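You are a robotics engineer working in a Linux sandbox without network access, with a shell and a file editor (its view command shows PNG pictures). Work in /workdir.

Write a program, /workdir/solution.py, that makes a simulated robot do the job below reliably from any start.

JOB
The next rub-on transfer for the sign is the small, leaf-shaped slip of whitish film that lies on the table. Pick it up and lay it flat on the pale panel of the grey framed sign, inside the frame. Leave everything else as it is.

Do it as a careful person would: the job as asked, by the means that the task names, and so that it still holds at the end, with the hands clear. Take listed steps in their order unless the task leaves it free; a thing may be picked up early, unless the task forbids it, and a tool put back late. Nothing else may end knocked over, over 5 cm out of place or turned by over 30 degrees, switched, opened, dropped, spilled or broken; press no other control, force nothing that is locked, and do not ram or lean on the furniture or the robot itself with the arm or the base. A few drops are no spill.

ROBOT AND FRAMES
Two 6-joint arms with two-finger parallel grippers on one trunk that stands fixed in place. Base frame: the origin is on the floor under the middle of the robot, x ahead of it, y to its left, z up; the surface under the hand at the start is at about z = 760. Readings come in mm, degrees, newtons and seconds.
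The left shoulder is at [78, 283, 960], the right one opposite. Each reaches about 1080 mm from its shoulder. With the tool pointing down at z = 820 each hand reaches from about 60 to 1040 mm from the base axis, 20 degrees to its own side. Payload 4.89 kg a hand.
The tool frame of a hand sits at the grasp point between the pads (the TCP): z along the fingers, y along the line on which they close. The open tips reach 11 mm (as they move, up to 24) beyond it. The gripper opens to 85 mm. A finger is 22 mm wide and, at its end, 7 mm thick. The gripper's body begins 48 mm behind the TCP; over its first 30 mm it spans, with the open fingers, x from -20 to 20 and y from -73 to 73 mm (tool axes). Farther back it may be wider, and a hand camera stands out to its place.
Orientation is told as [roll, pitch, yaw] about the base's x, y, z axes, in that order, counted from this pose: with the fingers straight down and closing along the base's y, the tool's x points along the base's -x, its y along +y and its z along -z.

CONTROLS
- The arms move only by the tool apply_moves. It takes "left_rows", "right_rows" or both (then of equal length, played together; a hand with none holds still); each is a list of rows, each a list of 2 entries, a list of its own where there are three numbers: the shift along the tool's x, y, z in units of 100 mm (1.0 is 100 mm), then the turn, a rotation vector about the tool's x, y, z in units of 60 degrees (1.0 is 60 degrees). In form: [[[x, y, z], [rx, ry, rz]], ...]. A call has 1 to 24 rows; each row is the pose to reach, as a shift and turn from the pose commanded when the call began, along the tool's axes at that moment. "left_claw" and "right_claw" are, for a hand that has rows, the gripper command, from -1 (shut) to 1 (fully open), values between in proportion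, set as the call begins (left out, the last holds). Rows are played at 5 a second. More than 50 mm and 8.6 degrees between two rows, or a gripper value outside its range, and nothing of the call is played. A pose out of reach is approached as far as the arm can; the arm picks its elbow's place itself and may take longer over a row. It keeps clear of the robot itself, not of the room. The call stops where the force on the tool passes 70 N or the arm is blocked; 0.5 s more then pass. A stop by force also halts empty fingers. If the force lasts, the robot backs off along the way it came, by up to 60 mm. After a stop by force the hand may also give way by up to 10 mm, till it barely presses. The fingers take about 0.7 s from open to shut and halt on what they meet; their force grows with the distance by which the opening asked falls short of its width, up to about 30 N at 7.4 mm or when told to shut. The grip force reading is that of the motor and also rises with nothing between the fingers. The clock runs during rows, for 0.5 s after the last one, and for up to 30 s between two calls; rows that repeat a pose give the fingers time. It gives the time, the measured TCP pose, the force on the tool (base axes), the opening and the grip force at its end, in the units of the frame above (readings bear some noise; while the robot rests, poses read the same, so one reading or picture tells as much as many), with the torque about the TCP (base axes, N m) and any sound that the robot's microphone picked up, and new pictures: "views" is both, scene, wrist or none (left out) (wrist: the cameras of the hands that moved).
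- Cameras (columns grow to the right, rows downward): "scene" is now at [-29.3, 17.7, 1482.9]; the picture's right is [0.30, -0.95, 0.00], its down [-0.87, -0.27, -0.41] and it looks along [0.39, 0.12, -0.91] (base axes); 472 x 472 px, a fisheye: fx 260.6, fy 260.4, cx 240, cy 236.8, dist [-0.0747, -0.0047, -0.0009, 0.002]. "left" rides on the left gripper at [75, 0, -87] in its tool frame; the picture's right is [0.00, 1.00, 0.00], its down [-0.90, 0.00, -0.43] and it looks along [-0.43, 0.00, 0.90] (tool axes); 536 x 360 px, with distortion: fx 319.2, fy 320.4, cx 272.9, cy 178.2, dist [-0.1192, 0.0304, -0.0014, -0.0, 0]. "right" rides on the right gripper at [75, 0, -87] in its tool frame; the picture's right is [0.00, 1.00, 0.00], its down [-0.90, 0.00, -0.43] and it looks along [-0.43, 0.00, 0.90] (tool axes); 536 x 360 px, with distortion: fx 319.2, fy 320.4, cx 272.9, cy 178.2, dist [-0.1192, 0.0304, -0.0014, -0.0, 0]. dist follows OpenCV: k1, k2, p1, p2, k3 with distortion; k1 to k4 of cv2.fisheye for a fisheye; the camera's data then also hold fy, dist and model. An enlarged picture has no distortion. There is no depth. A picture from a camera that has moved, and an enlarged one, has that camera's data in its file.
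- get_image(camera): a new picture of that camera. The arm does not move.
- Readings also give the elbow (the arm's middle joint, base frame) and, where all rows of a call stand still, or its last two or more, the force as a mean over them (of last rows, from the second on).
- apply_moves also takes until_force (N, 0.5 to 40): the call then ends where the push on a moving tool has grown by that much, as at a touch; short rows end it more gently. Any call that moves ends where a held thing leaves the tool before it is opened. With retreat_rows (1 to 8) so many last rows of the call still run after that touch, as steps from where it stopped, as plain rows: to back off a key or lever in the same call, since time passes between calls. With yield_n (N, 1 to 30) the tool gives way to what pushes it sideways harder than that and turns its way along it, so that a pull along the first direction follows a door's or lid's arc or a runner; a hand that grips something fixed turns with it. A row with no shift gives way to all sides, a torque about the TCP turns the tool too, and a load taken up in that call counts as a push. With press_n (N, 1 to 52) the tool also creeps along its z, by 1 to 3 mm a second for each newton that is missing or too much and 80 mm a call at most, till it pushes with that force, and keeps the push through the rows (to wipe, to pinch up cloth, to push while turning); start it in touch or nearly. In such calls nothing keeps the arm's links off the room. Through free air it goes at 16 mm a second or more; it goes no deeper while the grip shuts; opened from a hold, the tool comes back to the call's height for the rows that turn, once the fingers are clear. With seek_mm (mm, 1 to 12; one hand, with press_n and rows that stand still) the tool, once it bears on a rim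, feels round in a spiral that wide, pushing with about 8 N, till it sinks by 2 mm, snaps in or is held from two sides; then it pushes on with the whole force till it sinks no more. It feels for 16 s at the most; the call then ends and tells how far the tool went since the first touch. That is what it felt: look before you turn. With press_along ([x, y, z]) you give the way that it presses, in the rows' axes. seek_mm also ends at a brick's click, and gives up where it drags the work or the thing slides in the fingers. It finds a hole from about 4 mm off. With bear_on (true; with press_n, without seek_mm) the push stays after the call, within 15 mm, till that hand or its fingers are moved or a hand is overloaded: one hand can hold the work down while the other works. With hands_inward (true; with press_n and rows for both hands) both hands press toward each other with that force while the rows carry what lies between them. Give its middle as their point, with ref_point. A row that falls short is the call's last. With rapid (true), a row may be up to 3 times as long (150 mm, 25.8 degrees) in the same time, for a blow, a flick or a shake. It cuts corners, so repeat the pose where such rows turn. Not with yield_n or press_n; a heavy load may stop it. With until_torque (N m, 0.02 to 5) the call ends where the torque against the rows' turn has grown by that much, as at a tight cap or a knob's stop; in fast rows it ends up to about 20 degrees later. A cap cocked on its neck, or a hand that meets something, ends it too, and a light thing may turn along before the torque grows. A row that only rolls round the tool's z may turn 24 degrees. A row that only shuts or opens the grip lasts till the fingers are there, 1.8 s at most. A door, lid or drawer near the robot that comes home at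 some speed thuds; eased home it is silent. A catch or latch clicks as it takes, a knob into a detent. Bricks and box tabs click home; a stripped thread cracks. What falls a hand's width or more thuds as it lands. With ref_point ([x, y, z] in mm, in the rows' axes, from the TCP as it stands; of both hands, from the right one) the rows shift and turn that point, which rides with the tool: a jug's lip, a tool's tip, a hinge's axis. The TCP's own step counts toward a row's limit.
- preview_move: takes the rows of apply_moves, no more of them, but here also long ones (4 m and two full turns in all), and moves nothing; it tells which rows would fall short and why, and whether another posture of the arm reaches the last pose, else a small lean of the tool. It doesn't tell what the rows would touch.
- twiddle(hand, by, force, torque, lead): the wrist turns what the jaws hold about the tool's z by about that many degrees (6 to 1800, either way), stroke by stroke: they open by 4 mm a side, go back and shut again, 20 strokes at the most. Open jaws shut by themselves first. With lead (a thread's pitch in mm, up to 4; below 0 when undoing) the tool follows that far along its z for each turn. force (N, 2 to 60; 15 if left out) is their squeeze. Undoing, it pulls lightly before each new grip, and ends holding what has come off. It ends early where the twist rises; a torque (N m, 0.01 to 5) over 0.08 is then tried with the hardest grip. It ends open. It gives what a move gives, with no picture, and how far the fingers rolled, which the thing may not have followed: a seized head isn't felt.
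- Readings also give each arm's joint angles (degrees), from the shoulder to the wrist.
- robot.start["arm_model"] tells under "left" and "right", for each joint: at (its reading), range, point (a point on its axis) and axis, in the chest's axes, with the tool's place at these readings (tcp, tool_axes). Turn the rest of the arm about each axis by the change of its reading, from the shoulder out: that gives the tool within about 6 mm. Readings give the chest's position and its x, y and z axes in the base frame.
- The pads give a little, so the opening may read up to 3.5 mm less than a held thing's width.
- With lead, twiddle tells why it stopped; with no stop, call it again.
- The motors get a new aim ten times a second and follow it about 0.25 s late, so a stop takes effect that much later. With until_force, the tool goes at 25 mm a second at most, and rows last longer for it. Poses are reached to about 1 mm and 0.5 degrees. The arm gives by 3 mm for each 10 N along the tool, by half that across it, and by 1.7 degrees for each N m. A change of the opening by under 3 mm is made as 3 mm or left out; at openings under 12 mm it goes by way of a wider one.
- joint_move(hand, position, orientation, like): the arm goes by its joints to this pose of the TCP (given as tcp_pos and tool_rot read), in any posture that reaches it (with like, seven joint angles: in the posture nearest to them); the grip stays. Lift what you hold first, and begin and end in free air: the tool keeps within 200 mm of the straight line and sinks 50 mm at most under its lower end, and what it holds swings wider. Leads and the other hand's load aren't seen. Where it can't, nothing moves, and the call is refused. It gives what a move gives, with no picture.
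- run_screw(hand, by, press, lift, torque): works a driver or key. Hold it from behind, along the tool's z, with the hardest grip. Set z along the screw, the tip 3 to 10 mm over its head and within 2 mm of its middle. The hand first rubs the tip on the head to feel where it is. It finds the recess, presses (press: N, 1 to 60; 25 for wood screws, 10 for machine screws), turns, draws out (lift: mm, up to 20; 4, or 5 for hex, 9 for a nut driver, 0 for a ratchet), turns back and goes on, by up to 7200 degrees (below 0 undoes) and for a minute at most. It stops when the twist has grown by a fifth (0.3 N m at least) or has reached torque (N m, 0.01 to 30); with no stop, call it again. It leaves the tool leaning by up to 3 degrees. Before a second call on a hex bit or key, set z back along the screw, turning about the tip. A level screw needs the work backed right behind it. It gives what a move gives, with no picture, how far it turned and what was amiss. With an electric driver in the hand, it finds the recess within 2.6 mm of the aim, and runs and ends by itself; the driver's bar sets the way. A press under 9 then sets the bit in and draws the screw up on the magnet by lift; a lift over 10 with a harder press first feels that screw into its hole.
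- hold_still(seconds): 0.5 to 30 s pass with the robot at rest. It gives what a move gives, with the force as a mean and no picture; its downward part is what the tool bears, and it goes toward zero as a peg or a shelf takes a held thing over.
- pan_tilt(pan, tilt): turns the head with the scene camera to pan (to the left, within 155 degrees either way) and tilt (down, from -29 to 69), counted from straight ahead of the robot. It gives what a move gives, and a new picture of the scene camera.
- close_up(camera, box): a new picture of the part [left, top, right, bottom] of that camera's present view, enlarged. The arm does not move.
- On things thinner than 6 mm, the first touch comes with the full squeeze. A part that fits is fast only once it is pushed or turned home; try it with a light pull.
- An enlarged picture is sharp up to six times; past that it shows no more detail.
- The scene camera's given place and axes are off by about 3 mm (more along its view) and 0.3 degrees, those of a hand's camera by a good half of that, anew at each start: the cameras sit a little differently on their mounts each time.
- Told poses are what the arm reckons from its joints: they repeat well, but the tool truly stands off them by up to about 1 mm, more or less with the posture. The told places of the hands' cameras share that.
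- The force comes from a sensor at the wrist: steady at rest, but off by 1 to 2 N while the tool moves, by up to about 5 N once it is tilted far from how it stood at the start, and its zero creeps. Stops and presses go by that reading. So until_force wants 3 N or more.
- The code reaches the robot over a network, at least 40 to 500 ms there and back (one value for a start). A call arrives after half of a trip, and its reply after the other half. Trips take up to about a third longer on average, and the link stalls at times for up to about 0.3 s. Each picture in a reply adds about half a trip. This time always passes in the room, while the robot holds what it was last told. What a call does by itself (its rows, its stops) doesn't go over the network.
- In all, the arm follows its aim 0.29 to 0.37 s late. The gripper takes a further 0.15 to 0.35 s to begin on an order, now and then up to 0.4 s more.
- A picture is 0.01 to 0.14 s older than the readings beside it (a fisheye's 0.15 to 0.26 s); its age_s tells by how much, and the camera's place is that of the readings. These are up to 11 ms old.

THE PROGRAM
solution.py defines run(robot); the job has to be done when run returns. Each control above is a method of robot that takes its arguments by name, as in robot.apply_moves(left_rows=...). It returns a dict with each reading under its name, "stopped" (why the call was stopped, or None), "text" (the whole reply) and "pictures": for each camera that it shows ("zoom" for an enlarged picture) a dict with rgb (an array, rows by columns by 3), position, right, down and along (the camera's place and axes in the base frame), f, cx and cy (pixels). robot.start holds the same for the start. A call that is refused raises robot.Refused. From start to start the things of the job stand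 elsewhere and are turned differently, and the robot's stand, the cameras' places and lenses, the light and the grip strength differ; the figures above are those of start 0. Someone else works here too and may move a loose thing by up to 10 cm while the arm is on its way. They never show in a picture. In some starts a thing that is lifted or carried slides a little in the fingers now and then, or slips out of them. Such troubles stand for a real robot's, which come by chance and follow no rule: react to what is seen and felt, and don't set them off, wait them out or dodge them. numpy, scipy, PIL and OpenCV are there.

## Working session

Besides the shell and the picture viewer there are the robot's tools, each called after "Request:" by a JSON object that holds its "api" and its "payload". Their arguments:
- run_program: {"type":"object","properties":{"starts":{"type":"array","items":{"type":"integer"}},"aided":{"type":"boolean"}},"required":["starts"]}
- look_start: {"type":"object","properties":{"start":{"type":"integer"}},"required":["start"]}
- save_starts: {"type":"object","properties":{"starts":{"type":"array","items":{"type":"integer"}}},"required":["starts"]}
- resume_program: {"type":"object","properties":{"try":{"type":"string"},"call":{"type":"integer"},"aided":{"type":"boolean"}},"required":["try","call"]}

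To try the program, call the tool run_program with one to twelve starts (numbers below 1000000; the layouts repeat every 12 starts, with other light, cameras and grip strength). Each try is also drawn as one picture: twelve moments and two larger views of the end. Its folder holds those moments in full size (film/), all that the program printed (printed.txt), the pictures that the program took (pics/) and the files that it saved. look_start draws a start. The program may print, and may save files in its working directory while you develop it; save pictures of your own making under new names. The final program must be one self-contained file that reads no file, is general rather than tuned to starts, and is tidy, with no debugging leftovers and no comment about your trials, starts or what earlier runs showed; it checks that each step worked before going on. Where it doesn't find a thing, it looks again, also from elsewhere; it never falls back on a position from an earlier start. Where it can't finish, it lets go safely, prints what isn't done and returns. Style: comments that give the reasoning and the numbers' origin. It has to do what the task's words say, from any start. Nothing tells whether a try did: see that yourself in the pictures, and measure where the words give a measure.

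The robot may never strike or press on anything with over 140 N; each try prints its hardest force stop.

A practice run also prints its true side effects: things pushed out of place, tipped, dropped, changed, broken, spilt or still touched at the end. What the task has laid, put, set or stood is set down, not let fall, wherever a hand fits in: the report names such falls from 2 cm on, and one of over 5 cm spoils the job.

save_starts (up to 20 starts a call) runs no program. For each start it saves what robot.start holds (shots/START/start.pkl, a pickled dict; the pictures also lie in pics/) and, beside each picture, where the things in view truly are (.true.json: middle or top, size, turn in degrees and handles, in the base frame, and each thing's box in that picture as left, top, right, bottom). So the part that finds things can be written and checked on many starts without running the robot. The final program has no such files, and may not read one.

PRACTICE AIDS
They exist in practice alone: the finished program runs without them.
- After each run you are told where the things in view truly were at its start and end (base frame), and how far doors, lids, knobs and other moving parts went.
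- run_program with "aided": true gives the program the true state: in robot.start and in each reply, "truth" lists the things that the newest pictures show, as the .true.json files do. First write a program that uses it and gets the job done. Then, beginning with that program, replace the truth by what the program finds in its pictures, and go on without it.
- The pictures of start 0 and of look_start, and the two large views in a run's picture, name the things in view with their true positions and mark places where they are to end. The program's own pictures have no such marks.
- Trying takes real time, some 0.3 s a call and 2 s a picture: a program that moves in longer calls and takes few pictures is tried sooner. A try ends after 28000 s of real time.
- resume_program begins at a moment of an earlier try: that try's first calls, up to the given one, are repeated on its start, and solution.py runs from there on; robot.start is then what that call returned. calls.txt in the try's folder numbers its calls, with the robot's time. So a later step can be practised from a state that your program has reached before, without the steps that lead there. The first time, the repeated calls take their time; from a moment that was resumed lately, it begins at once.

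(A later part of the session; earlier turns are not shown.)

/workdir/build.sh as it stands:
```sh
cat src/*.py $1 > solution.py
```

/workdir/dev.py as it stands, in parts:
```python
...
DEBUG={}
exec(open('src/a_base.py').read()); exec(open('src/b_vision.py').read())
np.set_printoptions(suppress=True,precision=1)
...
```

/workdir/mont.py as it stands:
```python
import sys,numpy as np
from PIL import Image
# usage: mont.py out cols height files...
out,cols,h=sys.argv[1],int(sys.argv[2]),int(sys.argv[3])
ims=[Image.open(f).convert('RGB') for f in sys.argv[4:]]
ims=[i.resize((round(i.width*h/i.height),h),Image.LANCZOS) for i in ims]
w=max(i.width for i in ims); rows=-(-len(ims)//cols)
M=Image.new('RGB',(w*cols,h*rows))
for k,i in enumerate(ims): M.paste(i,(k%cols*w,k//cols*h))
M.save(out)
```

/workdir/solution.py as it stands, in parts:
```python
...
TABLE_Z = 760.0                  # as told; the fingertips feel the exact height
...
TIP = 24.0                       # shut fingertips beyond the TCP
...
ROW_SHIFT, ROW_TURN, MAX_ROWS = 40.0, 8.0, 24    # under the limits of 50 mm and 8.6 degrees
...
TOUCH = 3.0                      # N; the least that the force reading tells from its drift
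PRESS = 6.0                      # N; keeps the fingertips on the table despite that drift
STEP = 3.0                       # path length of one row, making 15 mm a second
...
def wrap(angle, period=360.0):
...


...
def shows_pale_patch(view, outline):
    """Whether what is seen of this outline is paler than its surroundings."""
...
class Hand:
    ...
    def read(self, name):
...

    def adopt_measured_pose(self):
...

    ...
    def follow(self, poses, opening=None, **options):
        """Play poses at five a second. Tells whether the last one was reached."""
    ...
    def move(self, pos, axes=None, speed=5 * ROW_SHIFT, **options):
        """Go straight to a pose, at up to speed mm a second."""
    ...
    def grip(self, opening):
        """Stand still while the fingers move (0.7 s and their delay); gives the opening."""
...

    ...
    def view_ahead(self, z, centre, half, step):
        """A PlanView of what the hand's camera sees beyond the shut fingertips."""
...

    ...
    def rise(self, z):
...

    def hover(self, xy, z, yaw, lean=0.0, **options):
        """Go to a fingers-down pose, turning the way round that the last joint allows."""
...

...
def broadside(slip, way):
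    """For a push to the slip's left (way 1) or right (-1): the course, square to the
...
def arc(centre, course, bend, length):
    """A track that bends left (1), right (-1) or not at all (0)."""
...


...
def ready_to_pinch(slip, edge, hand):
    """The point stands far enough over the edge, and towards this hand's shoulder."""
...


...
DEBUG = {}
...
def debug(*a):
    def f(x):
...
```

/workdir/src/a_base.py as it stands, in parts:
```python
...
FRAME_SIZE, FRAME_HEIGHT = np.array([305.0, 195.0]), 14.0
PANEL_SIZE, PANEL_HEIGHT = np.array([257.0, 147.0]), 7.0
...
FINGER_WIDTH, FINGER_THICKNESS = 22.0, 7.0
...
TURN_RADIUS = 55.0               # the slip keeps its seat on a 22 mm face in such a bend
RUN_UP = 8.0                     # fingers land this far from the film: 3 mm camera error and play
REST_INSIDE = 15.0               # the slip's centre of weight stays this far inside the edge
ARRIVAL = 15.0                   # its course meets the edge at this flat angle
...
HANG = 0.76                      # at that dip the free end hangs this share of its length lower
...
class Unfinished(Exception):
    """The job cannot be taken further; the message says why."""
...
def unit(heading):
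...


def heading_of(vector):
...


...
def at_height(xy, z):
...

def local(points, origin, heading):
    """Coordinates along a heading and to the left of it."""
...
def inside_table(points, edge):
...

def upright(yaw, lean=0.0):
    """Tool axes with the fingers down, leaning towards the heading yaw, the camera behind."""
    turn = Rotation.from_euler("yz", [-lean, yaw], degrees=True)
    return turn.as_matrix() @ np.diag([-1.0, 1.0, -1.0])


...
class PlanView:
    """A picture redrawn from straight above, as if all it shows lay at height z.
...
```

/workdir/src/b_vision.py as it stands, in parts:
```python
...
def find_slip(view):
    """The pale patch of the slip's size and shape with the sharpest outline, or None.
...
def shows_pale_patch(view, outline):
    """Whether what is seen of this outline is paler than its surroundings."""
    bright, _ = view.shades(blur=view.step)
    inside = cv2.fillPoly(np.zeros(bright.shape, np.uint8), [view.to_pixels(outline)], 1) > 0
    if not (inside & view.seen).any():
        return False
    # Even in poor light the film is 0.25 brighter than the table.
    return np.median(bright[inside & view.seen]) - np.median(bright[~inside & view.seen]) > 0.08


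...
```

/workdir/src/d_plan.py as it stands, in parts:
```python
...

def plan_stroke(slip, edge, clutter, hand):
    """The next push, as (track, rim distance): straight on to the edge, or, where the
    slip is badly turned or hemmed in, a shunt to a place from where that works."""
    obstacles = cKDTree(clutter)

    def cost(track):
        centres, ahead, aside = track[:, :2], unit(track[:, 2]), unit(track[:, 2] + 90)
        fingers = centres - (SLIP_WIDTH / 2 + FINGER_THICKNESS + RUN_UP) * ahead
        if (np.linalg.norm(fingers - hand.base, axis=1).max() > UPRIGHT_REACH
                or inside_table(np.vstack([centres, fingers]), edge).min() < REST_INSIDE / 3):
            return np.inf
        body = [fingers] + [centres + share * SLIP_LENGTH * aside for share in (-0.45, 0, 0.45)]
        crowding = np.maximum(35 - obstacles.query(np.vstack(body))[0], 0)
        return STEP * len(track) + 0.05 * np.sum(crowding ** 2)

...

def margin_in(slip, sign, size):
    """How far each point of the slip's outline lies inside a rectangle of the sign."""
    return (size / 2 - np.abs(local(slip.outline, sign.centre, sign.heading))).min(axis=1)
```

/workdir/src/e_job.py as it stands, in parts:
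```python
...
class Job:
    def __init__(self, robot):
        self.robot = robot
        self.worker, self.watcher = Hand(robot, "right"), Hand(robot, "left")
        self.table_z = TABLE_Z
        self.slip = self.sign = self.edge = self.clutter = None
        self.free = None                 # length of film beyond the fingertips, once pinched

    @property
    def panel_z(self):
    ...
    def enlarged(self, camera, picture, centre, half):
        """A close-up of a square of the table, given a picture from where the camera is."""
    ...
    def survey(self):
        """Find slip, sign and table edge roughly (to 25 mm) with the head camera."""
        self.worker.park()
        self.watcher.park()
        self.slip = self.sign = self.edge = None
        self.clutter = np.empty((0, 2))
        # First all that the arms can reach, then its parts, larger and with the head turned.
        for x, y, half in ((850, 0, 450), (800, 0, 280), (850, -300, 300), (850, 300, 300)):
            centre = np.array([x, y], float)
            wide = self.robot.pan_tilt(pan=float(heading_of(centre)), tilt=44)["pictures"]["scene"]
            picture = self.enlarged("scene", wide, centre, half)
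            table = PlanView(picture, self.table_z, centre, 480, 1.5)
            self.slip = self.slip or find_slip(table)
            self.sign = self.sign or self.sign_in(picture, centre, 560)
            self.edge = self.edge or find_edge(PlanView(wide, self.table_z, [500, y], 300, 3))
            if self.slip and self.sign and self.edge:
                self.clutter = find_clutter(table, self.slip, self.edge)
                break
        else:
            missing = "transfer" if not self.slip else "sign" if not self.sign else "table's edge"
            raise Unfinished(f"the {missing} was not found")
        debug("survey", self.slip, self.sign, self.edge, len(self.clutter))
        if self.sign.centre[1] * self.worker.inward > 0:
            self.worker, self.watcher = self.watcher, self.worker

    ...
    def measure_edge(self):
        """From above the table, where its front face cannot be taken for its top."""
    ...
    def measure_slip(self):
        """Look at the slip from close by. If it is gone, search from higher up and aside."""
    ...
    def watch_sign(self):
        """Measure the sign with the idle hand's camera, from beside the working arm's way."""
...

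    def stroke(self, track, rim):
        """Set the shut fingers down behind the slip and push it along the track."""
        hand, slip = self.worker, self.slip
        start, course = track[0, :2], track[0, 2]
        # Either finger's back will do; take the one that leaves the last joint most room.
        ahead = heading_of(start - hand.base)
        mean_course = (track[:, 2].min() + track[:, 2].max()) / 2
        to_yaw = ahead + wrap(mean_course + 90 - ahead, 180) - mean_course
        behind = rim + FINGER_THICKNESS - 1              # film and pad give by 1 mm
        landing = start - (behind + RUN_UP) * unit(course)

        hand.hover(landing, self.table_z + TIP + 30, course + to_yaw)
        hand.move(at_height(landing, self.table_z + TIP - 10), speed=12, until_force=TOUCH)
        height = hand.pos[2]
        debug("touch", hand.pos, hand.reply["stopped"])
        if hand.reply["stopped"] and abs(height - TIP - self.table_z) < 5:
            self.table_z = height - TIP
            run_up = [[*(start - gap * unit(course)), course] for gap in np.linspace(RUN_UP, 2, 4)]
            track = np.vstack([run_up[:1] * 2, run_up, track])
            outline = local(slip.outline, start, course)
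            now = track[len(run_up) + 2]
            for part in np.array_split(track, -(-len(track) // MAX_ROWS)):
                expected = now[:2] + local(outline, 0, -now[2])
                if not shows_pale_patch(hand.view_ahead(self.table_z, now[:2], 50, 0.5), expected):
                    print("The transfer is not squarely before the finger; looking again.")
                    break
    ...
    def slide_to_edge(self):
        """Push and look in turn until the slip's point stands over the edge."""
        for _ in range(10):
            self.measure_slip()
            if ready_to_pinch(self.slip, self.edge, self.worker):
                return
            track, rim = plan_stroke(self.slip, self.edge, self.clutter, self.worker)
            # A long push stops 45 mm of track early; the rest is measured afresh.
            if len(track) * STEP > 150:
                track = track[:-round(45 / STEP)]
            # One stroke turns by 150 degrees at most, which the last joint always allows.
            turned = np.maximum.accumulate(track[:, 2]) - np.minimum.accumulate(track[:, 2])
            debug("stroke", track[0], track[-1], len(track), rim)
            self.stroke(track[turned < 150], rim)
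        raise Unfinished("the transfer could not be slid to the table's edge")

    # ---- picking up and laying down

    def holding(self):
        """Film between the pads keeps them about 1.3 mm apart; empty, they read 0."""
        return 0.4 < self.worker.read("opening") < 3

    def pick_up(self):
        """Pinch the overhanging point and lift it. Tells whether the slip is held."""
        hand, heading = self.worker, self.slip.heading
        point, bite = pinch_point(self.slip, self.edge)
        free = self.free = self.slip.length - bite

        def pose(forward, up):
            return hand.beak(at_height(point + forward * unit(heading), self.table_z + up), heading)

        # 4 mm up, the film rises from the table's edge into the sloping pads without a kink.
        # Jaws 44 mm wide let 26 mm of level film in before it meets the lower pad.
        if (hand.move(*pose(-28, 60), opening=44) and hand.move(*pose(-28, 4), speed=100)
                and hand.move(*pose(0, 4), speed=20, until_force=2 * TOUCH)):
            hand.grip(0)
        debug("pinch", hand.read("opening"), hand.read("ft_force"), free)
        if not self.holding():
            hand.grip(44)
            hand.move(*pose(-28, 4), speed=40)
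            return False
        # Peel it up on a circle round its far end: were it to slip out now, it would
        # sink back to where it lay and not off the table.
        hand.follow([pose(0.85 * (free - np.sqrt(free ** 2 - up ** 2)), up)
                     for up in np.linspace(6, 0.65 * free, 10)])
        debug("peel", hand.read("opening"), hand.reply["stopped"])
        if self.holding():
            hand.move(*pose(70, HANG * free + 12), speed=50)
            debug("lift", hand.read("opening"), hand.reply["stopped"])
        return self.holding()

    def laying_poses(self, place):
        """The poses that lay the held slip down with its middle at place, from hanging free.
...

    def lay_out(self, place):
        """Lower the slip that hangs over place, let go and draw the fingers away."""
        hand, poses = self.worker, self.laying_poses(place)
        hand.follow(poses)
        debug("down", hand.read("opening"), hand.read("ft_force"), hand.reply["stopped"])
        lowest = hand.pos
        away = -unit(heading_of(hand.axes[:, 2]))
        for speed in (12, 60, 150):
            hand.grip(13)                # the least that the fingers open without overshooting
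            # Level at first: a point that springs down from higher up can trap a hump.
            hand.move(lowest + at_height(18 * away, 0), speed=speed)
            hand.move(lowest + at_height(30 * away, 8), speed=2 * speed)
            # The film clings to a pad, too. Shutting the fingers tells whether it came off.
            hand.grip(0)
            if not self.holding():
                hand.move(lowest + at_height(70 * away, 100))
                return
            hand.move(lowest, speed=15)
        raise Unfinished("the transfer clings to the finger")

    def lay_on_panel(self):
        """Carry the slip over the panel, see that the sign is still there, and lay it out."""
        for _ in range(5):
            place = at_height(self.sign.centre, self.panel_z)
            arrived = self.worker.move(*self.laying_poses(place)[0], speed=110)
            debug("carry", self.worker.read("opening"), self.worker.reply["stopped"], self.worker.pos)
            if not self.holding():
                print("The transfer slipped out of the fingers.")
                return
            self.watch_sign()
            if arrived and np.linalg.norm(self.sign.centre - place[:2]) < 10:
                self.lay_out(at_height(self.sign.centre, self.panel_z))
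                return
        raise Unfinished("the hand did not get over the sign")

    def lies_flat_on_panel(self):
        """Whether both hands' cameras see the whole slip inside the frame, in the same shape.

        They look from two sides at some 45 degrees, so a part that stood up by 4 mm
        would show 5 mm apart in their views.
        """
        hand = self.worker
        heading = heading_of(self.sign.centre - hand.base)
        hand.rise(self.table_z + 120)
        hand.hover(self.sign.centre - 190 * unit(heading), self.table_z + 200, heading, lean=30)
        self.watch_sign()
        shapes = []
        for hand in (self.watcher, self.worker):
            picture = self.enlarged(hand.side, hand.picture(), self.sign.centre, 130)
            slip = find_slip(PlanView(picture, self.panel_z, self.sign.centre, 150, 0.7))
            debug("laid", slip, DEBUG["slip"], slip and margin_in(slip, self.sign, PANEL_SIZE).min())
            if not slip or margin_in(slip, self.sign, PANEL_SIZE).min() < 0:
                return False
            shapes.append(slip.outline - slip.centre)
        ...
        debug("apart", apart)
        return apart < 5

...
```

```bash
cd /workdir && python - <<'E'
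p='src/a_base.py'; s=open(p).read()
s=s.replace("RUN_UP = 8.0                     # fingers land this far from the film: 3 mm camera error and play\n",
"RUN_UP = 7.0                     # fingers land this far from the film: 3 mm camera error and play\nLAG = 3.5                        # the arm and the pad give this much under the table's drag\n")
s=s.replace("REST_INSIDE = 15.0 ","REST_INSIDE = 13.0 ")
open(p,'w').write(s)

p='src/b_vision.py'; s=open(p).read()
s=s.replace('''"""Whether what is seen of this outline is paler than its surroundings."""''','''"""Whether a quarter or more of what is seen of this outline is paler than the rest."""''')
s=s.replace("""    return np.median(bright[inside & view.seen]) - np.median(bright[~inside & view.seen]) > 0.08""",
"""    return np.percentile(bright[inside & view.seen], 75) - np.median(bright[view.seen]) > 0.12""")
open(p,'w').write(s)

p='src/d_plan.py'; s=open(p).read()
s=s.replace("def plan_stroke(slip, edge, clutter, hand):","def plan_stroke(slip, sign, edge, clutter, hand):")
s=s.replace("""                or inside_table(np.vstack""","""                or margin_in(fingers, sign, FRAME_SIZE).max() > -0.75 * FINGER_WIDTH
                or inside_table(np.vstack""")
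a=s.index("def margin_in")
s=s[:a].rstrip()+"\n\n\n"
open(p,'w').write(s)

p='src/a_base.py'; s=open(p).read()
s=s.replace('''def upright(''','''def margin_in(points, sign, size):
    """How far each point lies inside the sign's rectangle of this size."""
    return (size / 2 - np.abs(local(points, sign.centre, sign.heading))).min(axis=-1)


def upright(''')
open(p,'w').write(s)

p='src/e_job.py'; s=open(p).read()
s=s.replace("margin_in(slip, self.sign","margin_in(slip.outline, self.sign")
s=s.replace("plan_stroke(self.slip, self.edge,","plan_stroke(self.slip, self.sign, self.edge,")
s=s.replace("""        behind = rim + FINGER_THICKNESS - 1              # film and pad give by 1 mm
        landing = start - (behind + RUN_UP) * unit(course)
""","""        landing = start - (rim + FINGER_THICKNESS + RUN_UP) * unit(course)
        behind = rim + FINGER_THICKNESS - LAG
""")
s=s.replace("np.linspace(RUN_UP, 2, 4)","np.linspace(RUN_UP + LAG, 2, 4)")
s=s.replace("""        if self.sign.centre[1] * self.worker.inward > 0:
""","""        if (self.slip.centre[1] + self.sign.centre[1]) / 2 * self.worker.inward > 50:
""")
s=s.replace("""        self.free = None                 # length of film beyond the fingertips, once pinched
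""","""        self.free = None                 # length of film beyond the fingertips, once pinched
        self.way_back = None             # a bare spot of table, in case it has to be put down
""")
s=s.replace("""        free = self.free = self.slip.length - bite
""","""        free = self.free = self.slip.length - bite
        self.way_back = at_height(self.slip.centre + 80 * unit(self.edge.heading), self.table_z)
""")
s=s.replace("            hand.grip(0)\n            if not self.holding():\n                hand.move(lowest","            hand.grip(0)\n            debug(\"empty\", hand.read(\"opening\"))\n            if not self.holding():\n                hand.move(lowest")
s=s.replace("0.4 < self.worker","0.6 < self.worker").replace("about 1.3 mm apart","about 1.2 mm apart")
s=s.replace('''"""Pinch the overhanging point and lift it. Tells whether the slip is held."""''','''"""Pinch the overhanging point and lift it."""''')
s=s.replace("""speed=40)
            return False""","""speed=40)
            raise Unfinished("the fingers did not get hold of the transfer")""").replace("        return self.holding()\n","")
s=s.replace("""        if self.holding():
            hand.move(*pose(70, HANG * free + 12), speed=50)
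            debug("lift", hand.read("opening"), hand.reply["stopped"])
""","""        self.check_hold()
        hand.move(*pose(70, HANG * free + 12), speed=50)
        debug("lift", hand.read("opening"), hand.reply["stopped"])
        self.check_hold()
""")
s=s.replace("""            if not self.holding():
                print("The transfer slipped out of the fingers.")
                return
""","""            self.check_hold()
""")
s=s.replace("""    def pick_up(self):""","""    def check_hold(self):
        if not self.holding():
            raise Unfinished("the transfer slipped out of the fingers")

    def pick_up(self):""")
a=s.index("    def lies_flat_on_panel")
s=s[:a]+'''    def check_result(self):
        """Both hands' cameras have to see the whole slip inside the frame, in the same shape.

        They look from two sides at some 45 degrees, so a part that stood up by 4 mm
        would show about that far apart in their views. Flat film differs by 1 to 2 mm.
        """
        heading = heading_of(self.sign.centre - self.worker.base)
        self.worker.hover(self.sign.centre - 190 * unit(heading), self.table_z + 200, heading, lean=30)
        self.watch_sign()
        shapes = []
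        for hand in (self.watcher, self.worker):
            picture = self.enlarged(hand.side, hand.picture(), self.sign.centre, 130)
            slip = find_slip(PlanView(picture, self.panel_z, self.sign.centre, 150, 0.7))
            debug("laid", slip, DEBUG["slip"], slip and margin_in(slip.outline, self.sign, PANEL_SIZE).min())
            if not slip or margin_in(slip.outline, self.sign, PANEL_SIZE).min() < 0:
                raise Unfinished("the transfer is not seen to lie inside the frame")
            shapes.append(slip.outline - slip.centre)
        apart = max(cKDTree(one).query(other)[0].max() for one, other in (shapes, shapes[::-1]))
        debug("apart", apart)
        if apart > 4:
            raise Unfinished("the transfer is on the panel but does not lie flat")

    def attempt(self):
        """Take the job from wherever it stands to its end."""
        if not self.holding():
            self.survey()
            if margin_in(self.slip.centre, self.sign, PANEL_SIZE) < 0:
                self.measure_edge()
                self.slide_to_edge()
                self.watch_sign()
                self.pick_up()
        if self.holding():
            self.lay_on_panel()
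        self.check_result()

    def let_go(self):
        """Put a slip that is still held back on the table, and raise the hand."""
        if self.way_back is not None and self.holding():
            self.worker.move(*self.laying_poses(self.way_back)[0], speed=110)
            self.lay_out(self.way_back)
        self.worker.rise(self.table_z + 150)


def run(robot):
    job = Job(robot)
    for _ in range(4):
        try:
            job.attempt()
            print("The transfer lies flat on the panel, inside the frame.")
            return
        except (Unfinished, robot.Refused) as trouble:
            print(f"Setback: {trouble}.")
    with suppress(Unfinished, robot.Refused):
        job.let_go()
    print("Not done: laying the transfer flat on the panel, inside the frame.")
'''
open(p,'w').write(s)
E
cat > x4.py <<'E'

_run=run
def once(name,f):
    orig=getattr(Job,name); st=[0]
    def g(self,*a):
        st[0]+=1
        return f(self,orig,*a) if st[0]==1 else orig(self,*a)
    setattr(Job,name,g)
def lay_short(d):
    def f(self,orig):
        u=unit(heading_of(self.sign.centre-self.worker.base)); p=at_height(self.sign.centre-d*u,self.table_z+(4 if d>120 else 14))
        self.worker.move(*self.laying_poses(p)[0],speed=110); self.lay_out(p); self.check_hold()
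    once("lay_on_panel",f)
def miss_pinch():
    def f(self,orig): 
        self.slip=self.slip._replace(centre=self.slip.centre+[0,50],outline=self.slip.outline+[0,50]); orig(self)
    once("pick_up",f)
def wrong_slip(d):
    def f(self,orig): self.slip=self.slip._replace(centre=self.slip.centre+d); orig(self)
    once("measure_slip",f)
def wrong_stroke(d):
    def f(self,orig,track,rim):
        self.slip=self.slip._replace(centre=self.slip.centre+d,outline=self.slip.outline+d); orig(self,track+[*d,0],rim)
    once("stroke",f)
def wrong_sign(d):
    def f(self,orig): self.sign=self.sign._replace(centre=self.sign.centre+d); orig(self)
    once("lay_on_panel",f)
def run(robot):
    robot.start.setdefault("arm_model",{"left":{"point":[[60,420,0]]},"right":{"point":[[60,-420,0]]}})
    _run(robot)
E
bash build.sh x4.py; echo 'wrong_slip([-30,-95]); wrong_stroke([-70,60]); miss_pinch(); wrong_sign([-60,75]); lay_short(135)' >> solution.py
```

```text
(no output)
```

Request:
{"api": "resume_program", "payload": {"try": "022_start2", "call": 1}}

```text
start 2: the program ran to its end; ended at 496 s after 255 calls; force stops 0; side effects: none; picture: runs/031_start2/film.png
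truly, at the start (base frame, mm): olive sprig transfer middle [750.0, -150.0, 760.0], its own corners [[750.0, -137.0, 760.0], [714.0, -166.0, 760.0], [783.0, -152.0, 760.0], [788.0, -133.0, 760.0]], 100% lying open; sign panel top [984.0, -152.0, 767.0], turned -91.0 degrees; burnisher middle [625.0, -353.0, 765.0], turned -90.0 degrees; bare wood plaque middle [860.0, 320.0, 766.0], turned -87.0 degrees; white backing board middle [883.0, 118.0, 761.0], turned -77.0 degrees; glue gun switch middle [835.0, -590.0, 792.0], slid to 0.0 (shut 0.0, open 8.0); hot glue gun middle [870.0, -555.0, 775.0], turned -90.0 degrees; printout middle [951.0, 154.0, 763.0], its own corners [[891.0, 229.0, 763.0], [894.0, 77.0, 763.0], [1010.0, 79.0, 763.0], [1007.0, 231.0, 761.0]], 100% lying open; paint brush middle [965.0, 320.0, 767.0], turned 88.0 degrees; loaded glue stick middle [835.0, -623.0, 776.0], slid to 0.0 (shut 0.0, open 50.0); silicone glue mat middle [875.0, -570.0, 761.0], turned -88.0 degrees; old wood plaque middle [850.0, 515.0, 766.0], turned -94.0 degrees
truly, at the end (base frame, mm): olive sprig transfer middle [855.0, -150.0, 769.0], its own corners [[861.0, -143.0, 779.0], [820.0, -141.0, 760.0], [881.0, -171.0, 766.0], [890.0, -168.0, 782.0]], 69% lying open; sign panel top [984.0, -152.0, 767.0], turned -91.0 degrees; framed sign middle [984.0, -152.0, 768.0], turned -91.0 degrees; white backing board middle [883.0, 118.0, 761.0], turned -77.0 degrees; metal word middle [1108.0, -229.0, 761.0], turned -114.0 degrees; printout middle [951.0, 154.0, 763.0], its own corners [[891.0, 229.0, 763.0], [894.0, 77.0, 763.0], [1010.0, 79.0, 763.0], [1007.0, 231.0, 761.0]], 100% lying open; burnisher middle [625.0, -353.0, 765.0], turned -90.0 degrees; pencil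 middle [1165.0, -320.0, 764.0], turned -82.0 degrees; wooden heart middle [1022.0, -451.0, 762.0], turned -70.0 degrees; ruler middle [1235.0, -170.0, 761.0], turned -88.0 degrees; old wood plaque middle [850.0, 515.0, 766.0], turned -94.0 degrees; small bowl middle [1220.0, 50.0, 783.0], turned -90.0 degrees; lid middle [1060.0, 250.0, 839.0], turned -100.0 degrees; chalk paint pot middle [1060.0, 250.0, 801.0], turned -100.0 degrees; bare wood plaque middle [860.0, 320.0, 766.0], turned -87.0 degrees; pencil middle [1288.0, -274.0, 849.0], turned -29.0 degrees
truly, parts that move: glue gun switch slides from 0 (shut) to 8 (open) mm: 0 at the start, 0 to 0 on the way, 0 at the end; loaded glue stick slides from 0 (shut) to 50 (open) mm: 0 at the start, 0 to 0 on the way, 0 at the end; glue gun trigger slides from 0 (shut) to 12 (open) mm: -0 at the start, -0 to -0 on the way, -0 at the end
The transfer is not squarely before the finger; looking again.
Setback: the fingers did not get hold of the transfer.
Setback: the transfer slipped out of the fingers.
The transfer is not squarely before the finger; looking again.
The transfer is not squarely before the finger; looking again.
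The transfer is not squarely before the finger; looking again.
The transfer is not squarely before the finger; looking again.
The transfer is not squarely before the finger; looking again.
The transfer is not squarely before the finger; looking again.
The transfer is not squarely before the finger; looking again.
The transfer is not squarely before the finger; looking again.
The transfer is not squarely before the finger; looking again.
The transfer is not squarely before the finger; looking again.
Setback: the transfer could not be slid to the table's edge.
The transfer is not squarely before the finger; looking again.
The transfer is not squarely before the finger; looking again.
The transfer is not squarely before the finger; looking again.
The transfer is not squarely before the finger; looking again.
The transfer is not squarely before the finger; looking again.
The transfer is not squarely before the finger; looking again.
The transfer is not squarely before the finger; looking again.
The transfer is not squarely before the finger; looking again.
The transfer is not squarely before the finger; looking again.
The transfer is not squarely before the finger; looking again.
Setback: the transfer could not be slid to the table's edge.
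Not done: laying the transfer flat on the panel, inside the frame.
```

```bash
cd /workdir && grep -vE "^(part|touch|peel|lift|edge)" runs/031_*/debug.txt | cut -c1-85
```

```text
survey Slip[ 762.6 -144.4] 16 L80 A1413 Sign[ 993.  -145.6] 90.0 Edge[476.7  -1.5] -0
slip Slip[ 754.9 -147.8] 16 L80 A1371 Edge[490.7 -44.4] -0.1 33.7 bite -240
stroke [ 754.9 -147.8  101.4] [528.7 -65.8 144.3] 85 10.2
slip Slip[ 754.9 -147.6] 16 L81 A1382 Edge[490.7 -44.4] -0.1 32.8 bite -239
stroke [ 754.9 -147.6  101. ] [528.9 -65.4 144.5] 85 10.2
slip Slip[529.9 -66.5] 63 L81 A1379 Edge[490.  -72.7] 0.0 30.6 bite -78
stroke [529.9 -66.5 145.8] [502.7 -28.2 106.6] 17 9.93
slip Slip[502.6 -28.6] 23 L80 A1377 Edge[490.2 -36.3] 0.0 27.4 bite 20.3
sign Sign[ 984.  -154.1] 90.0 0.13
pinch 0.0 [-0.9  0.2 -2.4] 60
survey Slip[509.6 -24. ] 23 L80 A1366 Sign[ 994. -148.] -90.0 Edge[478.9  -0.5] -0.1 
slip Slip[502.5 -28.8] 23 L80 A1364 Edge[490.1 -30.3] 0.0 28.1 bite 19.6
sign Sign[ 984.  -154.4] -90.0 0.115
pinch 1.2 [-1.1  0.6 -1.5] 60
down 1.2 [ 0.4  1.  -2. ] None
empty 0.0
survey Slip[ 888.2 -190.2] 16 L78 A1268 Sign[ 993. -145.] 90.0 Edge[479.   -1.5] -0.0
slip Slip[ 855.9 -185.8] 16 L87 A1560 Edge[490.4 -90.7] 0.0 32.1 bite -340
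stroke [ 855.9 -185.8   99.2] [527.9 -84.  143.8] 120 10.6
slip Slip[ 860.6 -147.4] -23 L80 A1105 Edge[490.4 -90.7] 0.0 32.8 bite -371
stroke [ 860.6 -147.4 -114.3] [ 757.  -133.2 -258.1] 47 11
slip Slip[ 858.1 -147.2] -24 L78 A983 Edge[490.4 -90.7] 0.0 33.5 bite -373
stroke [ 858.1 -147.2 -116.2] [ 755.1 -129.7 -260. ] 47 10.2
slip Slip[ 858.5 -147.3] -24 L77 A992 Edge[490.4 -90.7] 0.0 32.8 bite -373
stroke [ 858.5 -147.3 -115.9] [ 755.3 -130.2 -259.7] 47 10.2
slip Slip[ 858.4 -147.2] -24 L77 A990 Edge[490.4 -90.7] 0.0 31.7 bite -374
stroke [ 858.4 -147.2 -115.9] [ 755.2 -130.2 -259.7] 47 10.2
slip Slip[ 858.  -147.2] -24 L78 A994 Edge[490.4 -90.7] 0.0 32.7 bite -373
stroke [ 858.  -147.2 -115.6] [ 754.7 -130.8 -259.4] 47 10.2
slip Slip[ 858.6 -147.2] -24 L78 A1001 Edge[490.4 -90.7] 0.0 32.7 bite -373
stroke [ 858.6 -147.2 -116.2] [ 755.5 -129.7 -260. ] 47 10.3
slip Slip[ 858.3 -147.2] -24 L77 A984 Edge[490.4 -90.7] 0.0 32.5 bite -374
stroke [ 858.3 -147.2 -115.8] [ 755.1 -130.4 -259.6] 47 10.2
slip Slip[ 858.3 -147.2] -24 L78 A991 Edge[490.4 -90.7] 0.0 33.4 bite -373
stroke [ 858.3 -147.2 -115.8] [ 755.1 -130.5 -259.5] 47 10.2
slip Slip[ 858.3 -147.3] -24 L78 A993 Edge[490.4 -90.7] 0.0 33.2 bite -373
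stroke [ 858.3 -147.3 -115.9] [ 755.1 -130.3 -259.7] 47 10.3
survey Slip[ 888.6 -152.2] -22 L95 A1007 Sign[ 994.  -147.6] 90.0 Edge[478.9  -1.5] -
slip Slip[ 857.  -146.5] -24 L76 A996 Edge[490.4 -51.8] 0.0 34.9 bite -373
stroke [ 857.  -146.5 -116.1] [ 753.9 -129.1 -259.9] 47 10.4
slip Slip[ 858.3 -147.4] -24 L78 A999 Edge[490.4 -51.8] 0.0 31.6 bite -373
stroke [ 858.3 -147.4 -115.8] [ 755.1 -130.5 -259.6] 47 10.3
slip Slip[ 858.  -147.1] -24 L77 A988 Edge[490.4 -51.8] 0.0 34.1 bite -373
stroke [ 858.  -147.1 -116. ] [ 754.9 -129.9 -259.8] 47 10.2
slip Slip[ 858.1 -147.2] -24 L78 A986 Edge[490.4 -51.8] 0.0 33.3 bite -373
stroke [ 858.1 -147.2 -115.7] [ 754.9 -130.6 -259.5] 47 10.2
slip Slip[ 858.5 -147.3] -24 L78 A994 Edge[490.4 -51.8] 0.0 32.4 bite -374
stroke [ 858.5 -147.3 -116.1] [ 755.4 -130.  -259.9] 47 10.3
slip Slip[ 858.2 -147.3] -24 L78 A992 Edge[490.4 -51.8] 0.0 31.7 bite -373
stroke [ 858.2 -147.3 -116.4] [ 755.2 -129.4 -260.1] 47 10.2
slip Slip[ 858.2 -147.4] -24 L78 A984 Edge[490.4 -51.8] 0.0 32.8 bite -373
stroke [ 858.2 -147.4 -115.9] [ 755.  -130.5 -259.6] 47 10.2
slip Slip[ 858.5 -147.2] -24 L78 A1000 Edge[490.4 -51.8] 0.0 33.2 bite -374
stroke [ 858.5 -147.2 -116. ] [ 755.3 -130.1 -259.7] 47 10.3
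slip Slip[ 858.3 -147.5] -24 L78 A985 Edge[490.4 -51.8] 0.0 32.3 bite -374
stroke [ 858.3 -147.5 -116.5] [ 755.3 -129.4 -260.3] 47 10.2
slip Slip[ 858.2 -147.3] -24 L78 A996 Edge[490.4 -51.8] 0.0 33 bite -373
stroke [ 858.2 -147.3 -115.9] [ 755.  -130.4 -259.6] 47 10.3
```

```bash
cd /workdir
z=$(ls runs/031_*/pics/*zoom.png | sed -n 3p); ls runs/031_*/pics/*.png | grep -A7 $z > /tmp/l; python3 mont.py pics/m.png 4 220 $(cat /tmp/l)
```

```text
(no output)
```

View /workdir/pics/m.png

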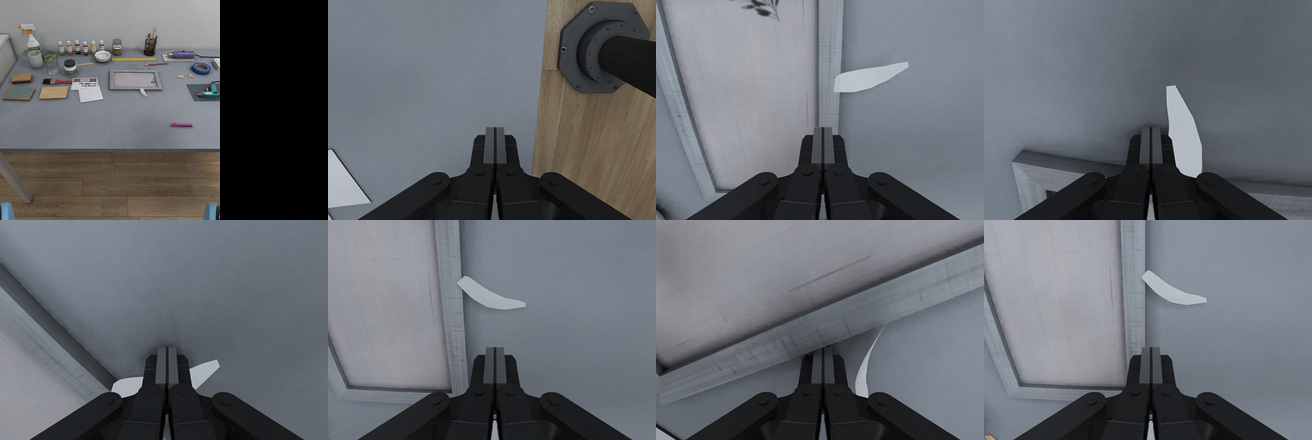

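```bash
cd /workdir && python - <<'E'
p='src/e_job.py'; s=open(p).read()
a=s.index("    def stroke"); b=s.index("    # ---- picking up")
s=s[:a]+'''    def stroke(self, track, rim, look_first):
        """Set the shut fingers down behind the slip and push it along the track.

        The push ends early where the hand's camera misses the slip in front of the
        finger. Tells whether there was any push.
        """
        hand, now = self.worker, track[0]
        start, course = now[:2], now[2]
        shape = local(self.slip.outline, start, course)
        # Either finger's back will do; take the one that leaves the last joint most room.
        ahead = heading_of(start - hand.base)
        mean_course = (track[:, 2].min() + track[:, 2].max()) / 2
        to_yaw = ahead + wrap(mean_course + 90 - ahead, 180) - mean_course
        landing = start - (rim + FINGER_THICKNESS + RUN_UP) * unit(course)
        behind = rim + FINGER_THICKNESS - LAG

        hand.hover(landing, self.table_z + TIP + 30, course + to_yaw)
        hand.move(at_height(landing, self.table_z + TIP - 10), speed=12, until_force=TOUCH)
        height, pushed = hand.pos[2], False
        debug("touch", hand.pos, hand.reply["stopped"])
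        if hand.reply["stopped"] and abs(height - TIP - TABLE_Z) < 5:    # else not bare table
            self.table_z = height - TIP
            # Two rows at rest let the press build up before the fingers close in.
            gaps = (RUN_UP + LAG) * np.array([1, 1, 1, 0.75, 0.5, 0.25])
            rows = np.vstack([[[*(start - gap * unit(course)), course] for gap in gaps], track])
            for part in np.array_split(rows, np.ceil(len(rows) / MAX_ROWS)):
                if (pushed or look_first) and not shows_pale_patch(
                        hand.view_ahead(self.table_z, now[:2], 50, 0.5),
                        now[:2] + local(shape, 0, -now[2])):
                    print("The transfer is not in front of the finger; looking again.")
                    break
                now, pushed = part[-1], True
                if not hand.follow([(at_height([x, y] - behind * unit(c), height), upright(c + to_yaw))
                                    for x, y, c in part], press_n=PRESS):
                    break
                debug("part", hand.read("tcp_pos") - hand.pos, hand.read("ft_force"), hand.read("tool_rot"))
        self.slip = self.slip._replace(centre=now[:2])       # where to look for it next
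        # Back off a little while rising, so that the finger does not lift the film's rim.
        hand.move(at_height(hand.pos[:2] - (LAG + 4) * unit(now[2]), height + 8), speed=20)
        hand.rise(height + 40)
        hand.adopt_measured_pose()                           # pressing shifts the commanded one
        return pushed

    def slide_to_edge(self):
        """Push and look in turn until the slip's point stands over the edge."""
        pushed = True
        for _ in range(10):
            self.measure_slip()
            if ready_to_pinch(self.slip, self.edge, self.worker):
                return
            track, rim = plan_stroke(self.slip, self.sign, self.edge, self.clutter, self.worker)
            # A long push stops 45 mm of track early; the rest is measured afresh.
            if len(track) * STEP > 150:
                track = track[:-round(45 / STEP)]
            # One stroke turns by 150 degrees at most, which the last joint always allows.
            turned = np.maximum.accumulate(track[:, 2]) - np.minimum.accumulate(track[:, 2])
            debug("stroke", track[0], track[-1], len(track), rim)
            # After a stroke that was called off, the fresh look from above settles the doubt.
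            pushed = self.stroke(track[turned < 150], rim, look_first=pushed)
        raise Unfinished("the transfer could not be slid to the table's edge")

'''+s[b:]
open(p,'w').write(s)
E
bash build.sh x4.py; echo 'wrong_sign([-60,75]); lay_short(135)' >> solution.py
```

```text
(no output)
```

Request:
{"api": "resume_program", "payload": {"try": "022_start2", "call": 1}}

```text
start 2: the program ran to its end; ended at 307 s after 162 calls; force stops 0; side effects: none; picture: runs/032_start2/film.png
truly, at the start (base frame, mm): olive sprig transfer middle [750.0, -150.0, 760.0], its own corners [[750.0, -137.0, 760.0], [714.0, -166.0, 760.0], [783.0, -152.0, 760.0], [788.0, -133.0, 760.0]], 100% lying open; sign panel top [984.0, -152.0, 767.0], turned -91.0 degrees; burnisher middle [625.0, -353.0, 765.0], turned -90.0 degrees; bare wood plaque middle [860.0, 320.0, 766.0], turned -87.0 degrees; white backing board middle [883.0, 118.0, 761.0], turned -77.0 degrees; glue gun switch middle [835.0, -590.0, 792.0], slid to 0.0 (shut 0.0, open 8.0); hot glue gun middle [870.0, -555.0, 775.0], turned -90.0 degrees; printout middle [951.0, 154.0, 763.0], its own corners [[891.0, 229.0, 763.0], [894.0, 77.0, 763.0], [1010.0, 79.0, 763.0], [1007.0, 231.0, 761.0]], 100% lying open; paint brush middle [965.0, 320.0, 767.0], turned 88.0 degrees; loaded glue stick middle [835.0, -623.0, 776.0], slid to 0.0 (shut 0.0, open 50.0); silicone glue mat middle [875.0, -570.0, 761.0], turned -88.0 degrees; old wood plaque middle [850.0, 515.0, 766.0], turned -94.0 degrees
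truly, at the end (base frame, mm): olive sprig transfer middle [500.0, -28.0, 766.0], its own corners [[500.0, -16.0, 760.0], [468.0, -43.0, 773.0], [527.0, -29.0, 776.0], [536.0, -14.0, 770.0]], 85% lying open; sign panel top [984.0, -152.0, 767.0], turned -91.0 degrees; burnisher middle [625.0, -353.0, 765.0], turned -90.0 degrees; white backing board middle [883.0, 118.0, 761.0], turned -77.0 degrees; old wood plaque middle [850.0, 515.0, 766.0], turned -94.0 degrees; bare wood plaque middle [860.0, 320.0, 766.0], turned -87.0 degrees
truly, parts that move: glue gun switch slides from 0 (shut) to 8 (open) mm: 0 at the start, 0 to 0 on the way, 0 at the end; loaded glue stick slides from 0 (shut) to 50 (open) mm: 0 at the start, 0 to 0 on the way, 0 at the end; glue gun trigger slides from 0 (shut) to 12 (open) mm: -0 at the start, -0 to -0 on the way, -0 at the end
Setback: the transfer slipped out of the fingers.
Setback: the transfer was not found from close by.
Setback: the transfer was not found from close by.
Setback: the transfer was not found from close by.
Not done: laying the transfer flat on the panel, inside the frame.
```

```bash
cd /workdir && grep -vE "^(part|touch|peel|lift|edge)" runs/032_*/debug.txt | tail -n +11 | head -24 | sed 's/Edge.*bite/bite/' | cut -c1-70
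```

```text
survey Slip[ 887.2 -187.6] 16 L79 A1313 Sign[ 993.5 -148.1] 89.3 Edge[
slip Slip[ 855.7 -183.4] 16 L87 A1559 bite -340
stroke [ 855.7 -183.4   99. ] [527.9 -81.3 143.7] 120 10.6
slip Slip[541.2 -73.2] 45 L81 A1233 bite -47
stroke [541.2 -73.2 122.8] [502.6 -21.3 105.1] 23 7.25
survey Slip[516.4 -19.8] 13 L73 A1011 Sign[ 992.  -146.3] 90.0 Edge[47
survey Slip[516.4 -19.9] 13 L73 A1026 Sign[ 993.  -146.3] 90.0 Edge[47
```

```bash
cd /workdir
cat >> x4.py <<'E'
def turn_first(*arcs):
    def f(self,orig):
        for way,bend,length in arcs:
            self.measure_slip(); c,rim=broadside(self.slip,way); self.stroke(arc(self.slip.centre,c,bend,length),rim,True)
        orig(self)
    once("slide_to_edge",f)
def left_hand():
    def f(self,orig):
        orig(self); self.worker,self.watcher=self.watcher,self.worker
    once("survey",f)
E
bash build.sh x4.py; echo 'turn_first((1,1,150)); wrong_sign([-60,75]); lay_short(250)' >> solution.py
```

```text
(no output)
```

Request:
{"api": "resume_program", "payload": {"try": "022_start2", "call": 1}}

```text
start 2: the program ran to its end; ended at 267 s after 118 calls; force stops 0; side effects: none; picture: runs/033_start2/film.png
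truly, at the start (base frame, mm): olive sprig transfer middle [750.0, -150.0, 760.0], its own corners [[750.0, -137.0, 760.0], [714.0, -166.0, 760.0], [783.0, -152.0, 760.0], [788.0, -133.0, 760.0]], 100% lying open; sign panel top [984.0, -152.0, 767.0], turned -91.0 degrees; burnisher middle [625.0, -353.0, 765.0], turned -90.0 degrees; bare wood plaque middle [860.0, 320.0, 766.0], turned -87.0 degrees; white backing board middle [883.0, 118.0, 761.0], turned -77.0 degrees; glue gun switch middle [835.0, -590.0, 792.0], slid to 0.0 (shut 0.0, open 8.0); hot glue gun middle [870.0, -555.0, 775.0], turned -90.0 degrees; printout middle [951.0, 154.0, 763.0], its own corners [[891.0, 229.0, 763.0], [894.0, 77.0, 763.0], [1010.0, 79.0, 763.0], [1007.0, 231.0, 761.0]], 100% lying open; paint brush middle [965.0, 320.0, 767.0], turned 88.0 degrees; loaded glue stick middle [835.0, -623.0, 776.0], slid to 0.0 (shut 0.0, open 50.0); silicone glue mat middle [875.0, -570.0, 761.0], turned -88.0 degrees; old wood plaque middle [850.0, 515.0, 766.0], turned -94.0 degrees
truly, at the end (base frame, mm): olive sprig transfer middle [983.0, -153.0, 767.0], its own corners [[983.0, -140.0, 767.0], [948.0, -169.0, 767.0], [1016.0, -155.0, 767.0], [1021.0, -137.0, 767.0]], 100% lying open; sign panel top [984.0, -152.0, 767.0], turned -91.0 degrees; white backing board middle [883.0, 118.0, 761.0], turned -77.0 degrees; framed sign middle [984.0, -152.0, 768.0], turned -91.0 degrees; printout middle [951.0, 154.0, 763.0], its own corners [[891.0, 229.0, 763.0], [894.0, 77.0, 763.0], [1010.0, 79.0, 763.0], [1007.0, 231.0, 761.0]], 100% lying open; lid middle [1060.0, 250.0, 839.0], turned -100.0 degrees; burnisher middle [625.0, -353.0, 765.0], turned -90.0 degrees; chalk paint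 pot middle [1060.0, 250.0, 801.0], turned -100.0 degrees; bare wood plaque middle [860.0, 320.0, 766.0], turned -87.0 degrees; paint brush middle [965.0, 320.0, 767.0], turned 88.0 degrees; metal word middle [1108.0, -229.0, 761.0], turned -114.0 degrees; brush rinsing jar middle [1080.0, 370.0, 812.0], turned -90.0 degrees; wooden heart middle [1022.0, -451.0, 762.0], turned -70.0 degrees; craft stick middle [1165.0, 185.0, 761.0], turned -78.0 degrees; glue gun trigger middle [870.0, -558.0, 775.0], slid to -0.0 (shut 0.0, open 12.0); hot glue gun middle [870.0, -555.0, 775.0], turned -90.0 degrees
truly, parts that move: glue gun switch slides from 0 (shut) to 8 (open) mm: 0 at the start, 0 to 0 on the way, 0 at the end; loaded glue stick slides from 0 (shut) to 50 (open) mm: 0 at the start, 0 to 0 on the way, 0 at the end; glue gun trigger slides from 0 (shut) to 12 (open) mm: -0 at the start, -0 to -0 on the way, -0 at the end
Setback: the transfer slipped out of the fingers.
The transfer lies flat on the panel, inside the frame.
```

```bash
cd /workdir && grep -vE "^(part|touch|peel|lift|edge)" runs/033_*/debug.txt | sed 's/Edge.*bite/bite/' | cut -c1-66 | head -48
```

```text
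survey Slip[ 762.6 -144.4] 16 L80 A1413 Sign[ 993.  -145.6] 90.0 E
slip Slip[ 754.9 -147.7] 16 L80 A1378 bite -239
slip Slip[ 649.2 -144.2] 171 L81 A1383 bite 211
stroke [ 649.2 -144.2  255. ] [ 527.4 -147.2  143.1] 51 10.1
slip Slip[ 528.1 -149.1] 62 L80 A1374 bite -69.1
stroke [ 528.1 -149.1  144.7] [ 503.1 -112.7  106.9] 16 9.86
slip Slip[ 503.9 -113.6] 24 L80 A1372 bite 18.8
sign Sign[ 982.5 -153.4] 89.3 0.107
pinch 1.2 [-1.1  0.2 -1.8] 61.7
down 1.2 [ 0.2  0.6 -1.8] None
empty 0.0
survey Slip[ 752.2 -219.2] 15 L79 A1402 Sign[ 994.  -146.9] 90.0 E
slip Slip[ 744.2 -221.8] 15 L80 A1366 bite -228
stroke [ 744.2 -221.8   97.9] [528.9 -50.6 144.8] 94 9.9
slip Slip[530.4 -51.2] 64 L80 A1371 bite -80.4
stroke [530.4 -51.2 145.7] [503.1 -12.9 106.7] 17 9.8
slip Slip[503.5 -13.1] 24 L80 A1367 bite 18.8
sign Sign[ 983.4 -152.8] 89.3 0.117
pinch 1.2 [-1.5  1.2 -1.3] 61.5
carry 1.2 None [929.7 -75.2 844.9]
sign Sign[ 983.4 -152.3] 90.0 0.559
carry 1.2 None [ 989.9 -150.3  844.9]
sign Sign[ 984.4 -152.1] -89.3 0.207
down 1.2 [-0.5  1.2 -2. ] None
empty 0.0
sign Sign[ 983.4 -153.8] 89.1 0.126
laid Slip[ 989.  -151.3] 15 L79 A1322 5.95 34.7
laid Slip[ 989.3 -149.7] 16 L81 A1366 8.27 34
apart 1.2
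```

```bash
cd /workdir && python - <<'E'
p='src/e_job.py'; s=open(p).read()
s=s.replace("""    def lay_out(self, place):""","""    def carry_to(self, place):
        return self.worker.move(*self.laying_poses(place)[0], speed=110)

    def lay_out(self, place):""")
s=s.replace("arrived = self.worker.move(*self.laying_poses(place)[0], speed=110)","arrived = self.carry_to(place)")
s=s.replace("self.worker.move(*self.laying_poses(self.way_back)[0], speed=110)","self.carry_to(self.way_back)")
s=s.replace("""        if not self.holding():
            self.survey()
""","""        if self.holding():
            self.carry_to(self.way_back)             # from there the hand cannot hide the sign
            self.watch_sign()
        else:
            self.survey()
""")
s=s.replace("if self.way_back is not None and self.holding():","if self.holding():")
s=s.replace("return 0.6 < self.worker","return self.free is not None and 0.6 < self.worker")
open(p,'w').write(s)
E
cat >> x4.py <<'E'
def blind_over_sign():
    def f(self,orig):
        self.carry_to(at_height(self.sign.centre,self.panel_z)); raise Unfinished("injected")
    once("lay_on_panel",f)
E
bash build.sh x4.py; echo 'left_hand(); blind_over_sign()' >> solution.py
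```

```text
(no output)
```

Request:
{"api": "resume_program", "payload": {"try": "023_start7", "call": 1}}

```text
start 7: the program ran to its end; ended at 154 s after 87 calls; force stops 0; side effects: none; picture: runs/034_start7/film.png
truly, at the start (base frame, mm): olive sprig transfer middle [750.0, -50.0, 760.0], its own corners [[750.0, -37.0, 760.0], [714.0, -66.0, 760.0], [783.0, -52.0, 760.0], [788.0, -33.0, 760.0]], 100% lying open; sign panel top [1009.0, -121.0, 767.0], turned 90.0 degrees; burnisher middle [625.0, -253.0, 765.0], turned -90.0 degrees; white backing board middle [883.0, 218.0, 761.0], turned -77.0 degrees; bare wood plaque middle [860.0, 420.0, 766.0], turned -87.0 degrees; printout middle [951.0, 254.0, 763.0], its own corners [[891.0, 329.0, 763.0], [894.0, 177.0, 763.0], [1010.0, 179.0, 763.0], [1007.0, 331.0, 761.0]], 100% lying open
truly, at the end (base frame, mm): olive sprig transfer middle [585.0, -195.0, 761.0], its own corners [[596.0, -191.0, 760.0], [556.0, -170.0, 760.0], [597.0, -226.0, 764.0], [615.0, -222.0, 768.0]], 100% lying open; sign panel top [1009.0, -121.0, 767.0], turned 90.0 degrees; burnisher middle [622.0, -250.0, 765.0], turned -86.0 degrees; glue gun switch middle [835.0, -490.0, 792.0], slid to 0.0 (shut 0.0, open 8.0); glue gun trigger middle [870.0, -458.0, 775.0], slid to -0.0 (shut 0.0, open 12.0); hot glue gun middle [870.0, -455.0, 775.0], turned -90.0 degrees; silicone glue mat middle [875.0, -470.0, 761.0], turned -88.0 degrees; loaded glue stick middle [835.0, -523.0, 776.0], slid to 0.0 (shut 0.0, open 50.0); wooden star middle [1037.0, -416.0, 762.0], turned -98.0 degrees; wooden heart middle [1022.0, -351.0, 762.0], turned -70.0 degrees; masking tape middle [1100.0, -500.0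, 772.0], turned -90.0 degrees; framed sign middle [1009.0, -121.0, 768.0], turned 90.0 degrees; pencil middle [1165.0, -220.0, 764.0], turned -82.0 degrees; hot glue gun plug middle [1150.0, -664.0, 797.0], turned -90.0 degrees; craft heat tool middle [1251.0, -403.0, 789.0], turned -90.0 degrees; heat tool's resting tile middle [1250.0, -385.0, 763.0], turned -90.0 degrees
truly, parts that move: glue gun switch slides from 0 (shut) to 8 (open) mm: 0 at the start, 0 to 0 on the way, 0 at the end; loaded glue stick slides from 0 (shut) to 50 (open) mm: 0 at the start, 0 to 0 on the way, 0 at the end; glue gun trigger slides from 0 (shut) to 12 (open) mm: -0 at the start, -0 to -0 on the way, -0 at the end
Setback: injected.
Setback: the hand did not get over the sign.
Setback: the hand did not get over the sign.
Setback: the hand did not get over the sign.
Not done: laying the transfer flat on the panel, inside the frame.
```

```bash
cd /workdir && grep -vE "^(part|touch|peel|lift|edge)" runs/034_*/debug.txt | sed 's/Edge.*bite/bite/' | cut -c1-100 | (head -14; echo ...; tail -3); tail -2 runs/034_*/debug.txt
```

```text
survey Slip[752.1 -49. ] 16 L80 A1401 Sign[1007.  -122.9] 90.0 Edge[470.1  -1.5] -0.0 42118
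slip Slip[755.2 -45.9] 16 L80 A1371 bite -239
stroke [755.2 -45.9 -71.6] [ 528.5 -156.  -144.2] 95 11.8
slip Slip[ 530.7 -153.4] -58 L80 A1368 bite -58.9
stroke [ 530.7 -153.4 -144.1] [ 503.6 -191.9 -106.4] 17 11.3
slip Slip[ 506.  -189.3] -20 L80 A1355 bite 18
sign Sign[1008.  -122.5] 90.0 0.101
pinch 1.2 [ 0.9 -4.4  1.6] 61.8
sign Sign[1009.  -122.1] 90.0 0.119
carry 1.2 None [ 988.8 -128.8  846. ]
sign Sign[1009.  -123.7] 90.0 0.203
carry 1.2 None [ 988.9 -128.   846.2]
sign Sign[1009.2 -121.1] -89.4 0.202
carry 1.2 None [ 990.  -127.2  846.7]
...
down 0.8 [ 2.1 -3.7  2.7] None
empty 0.0
```

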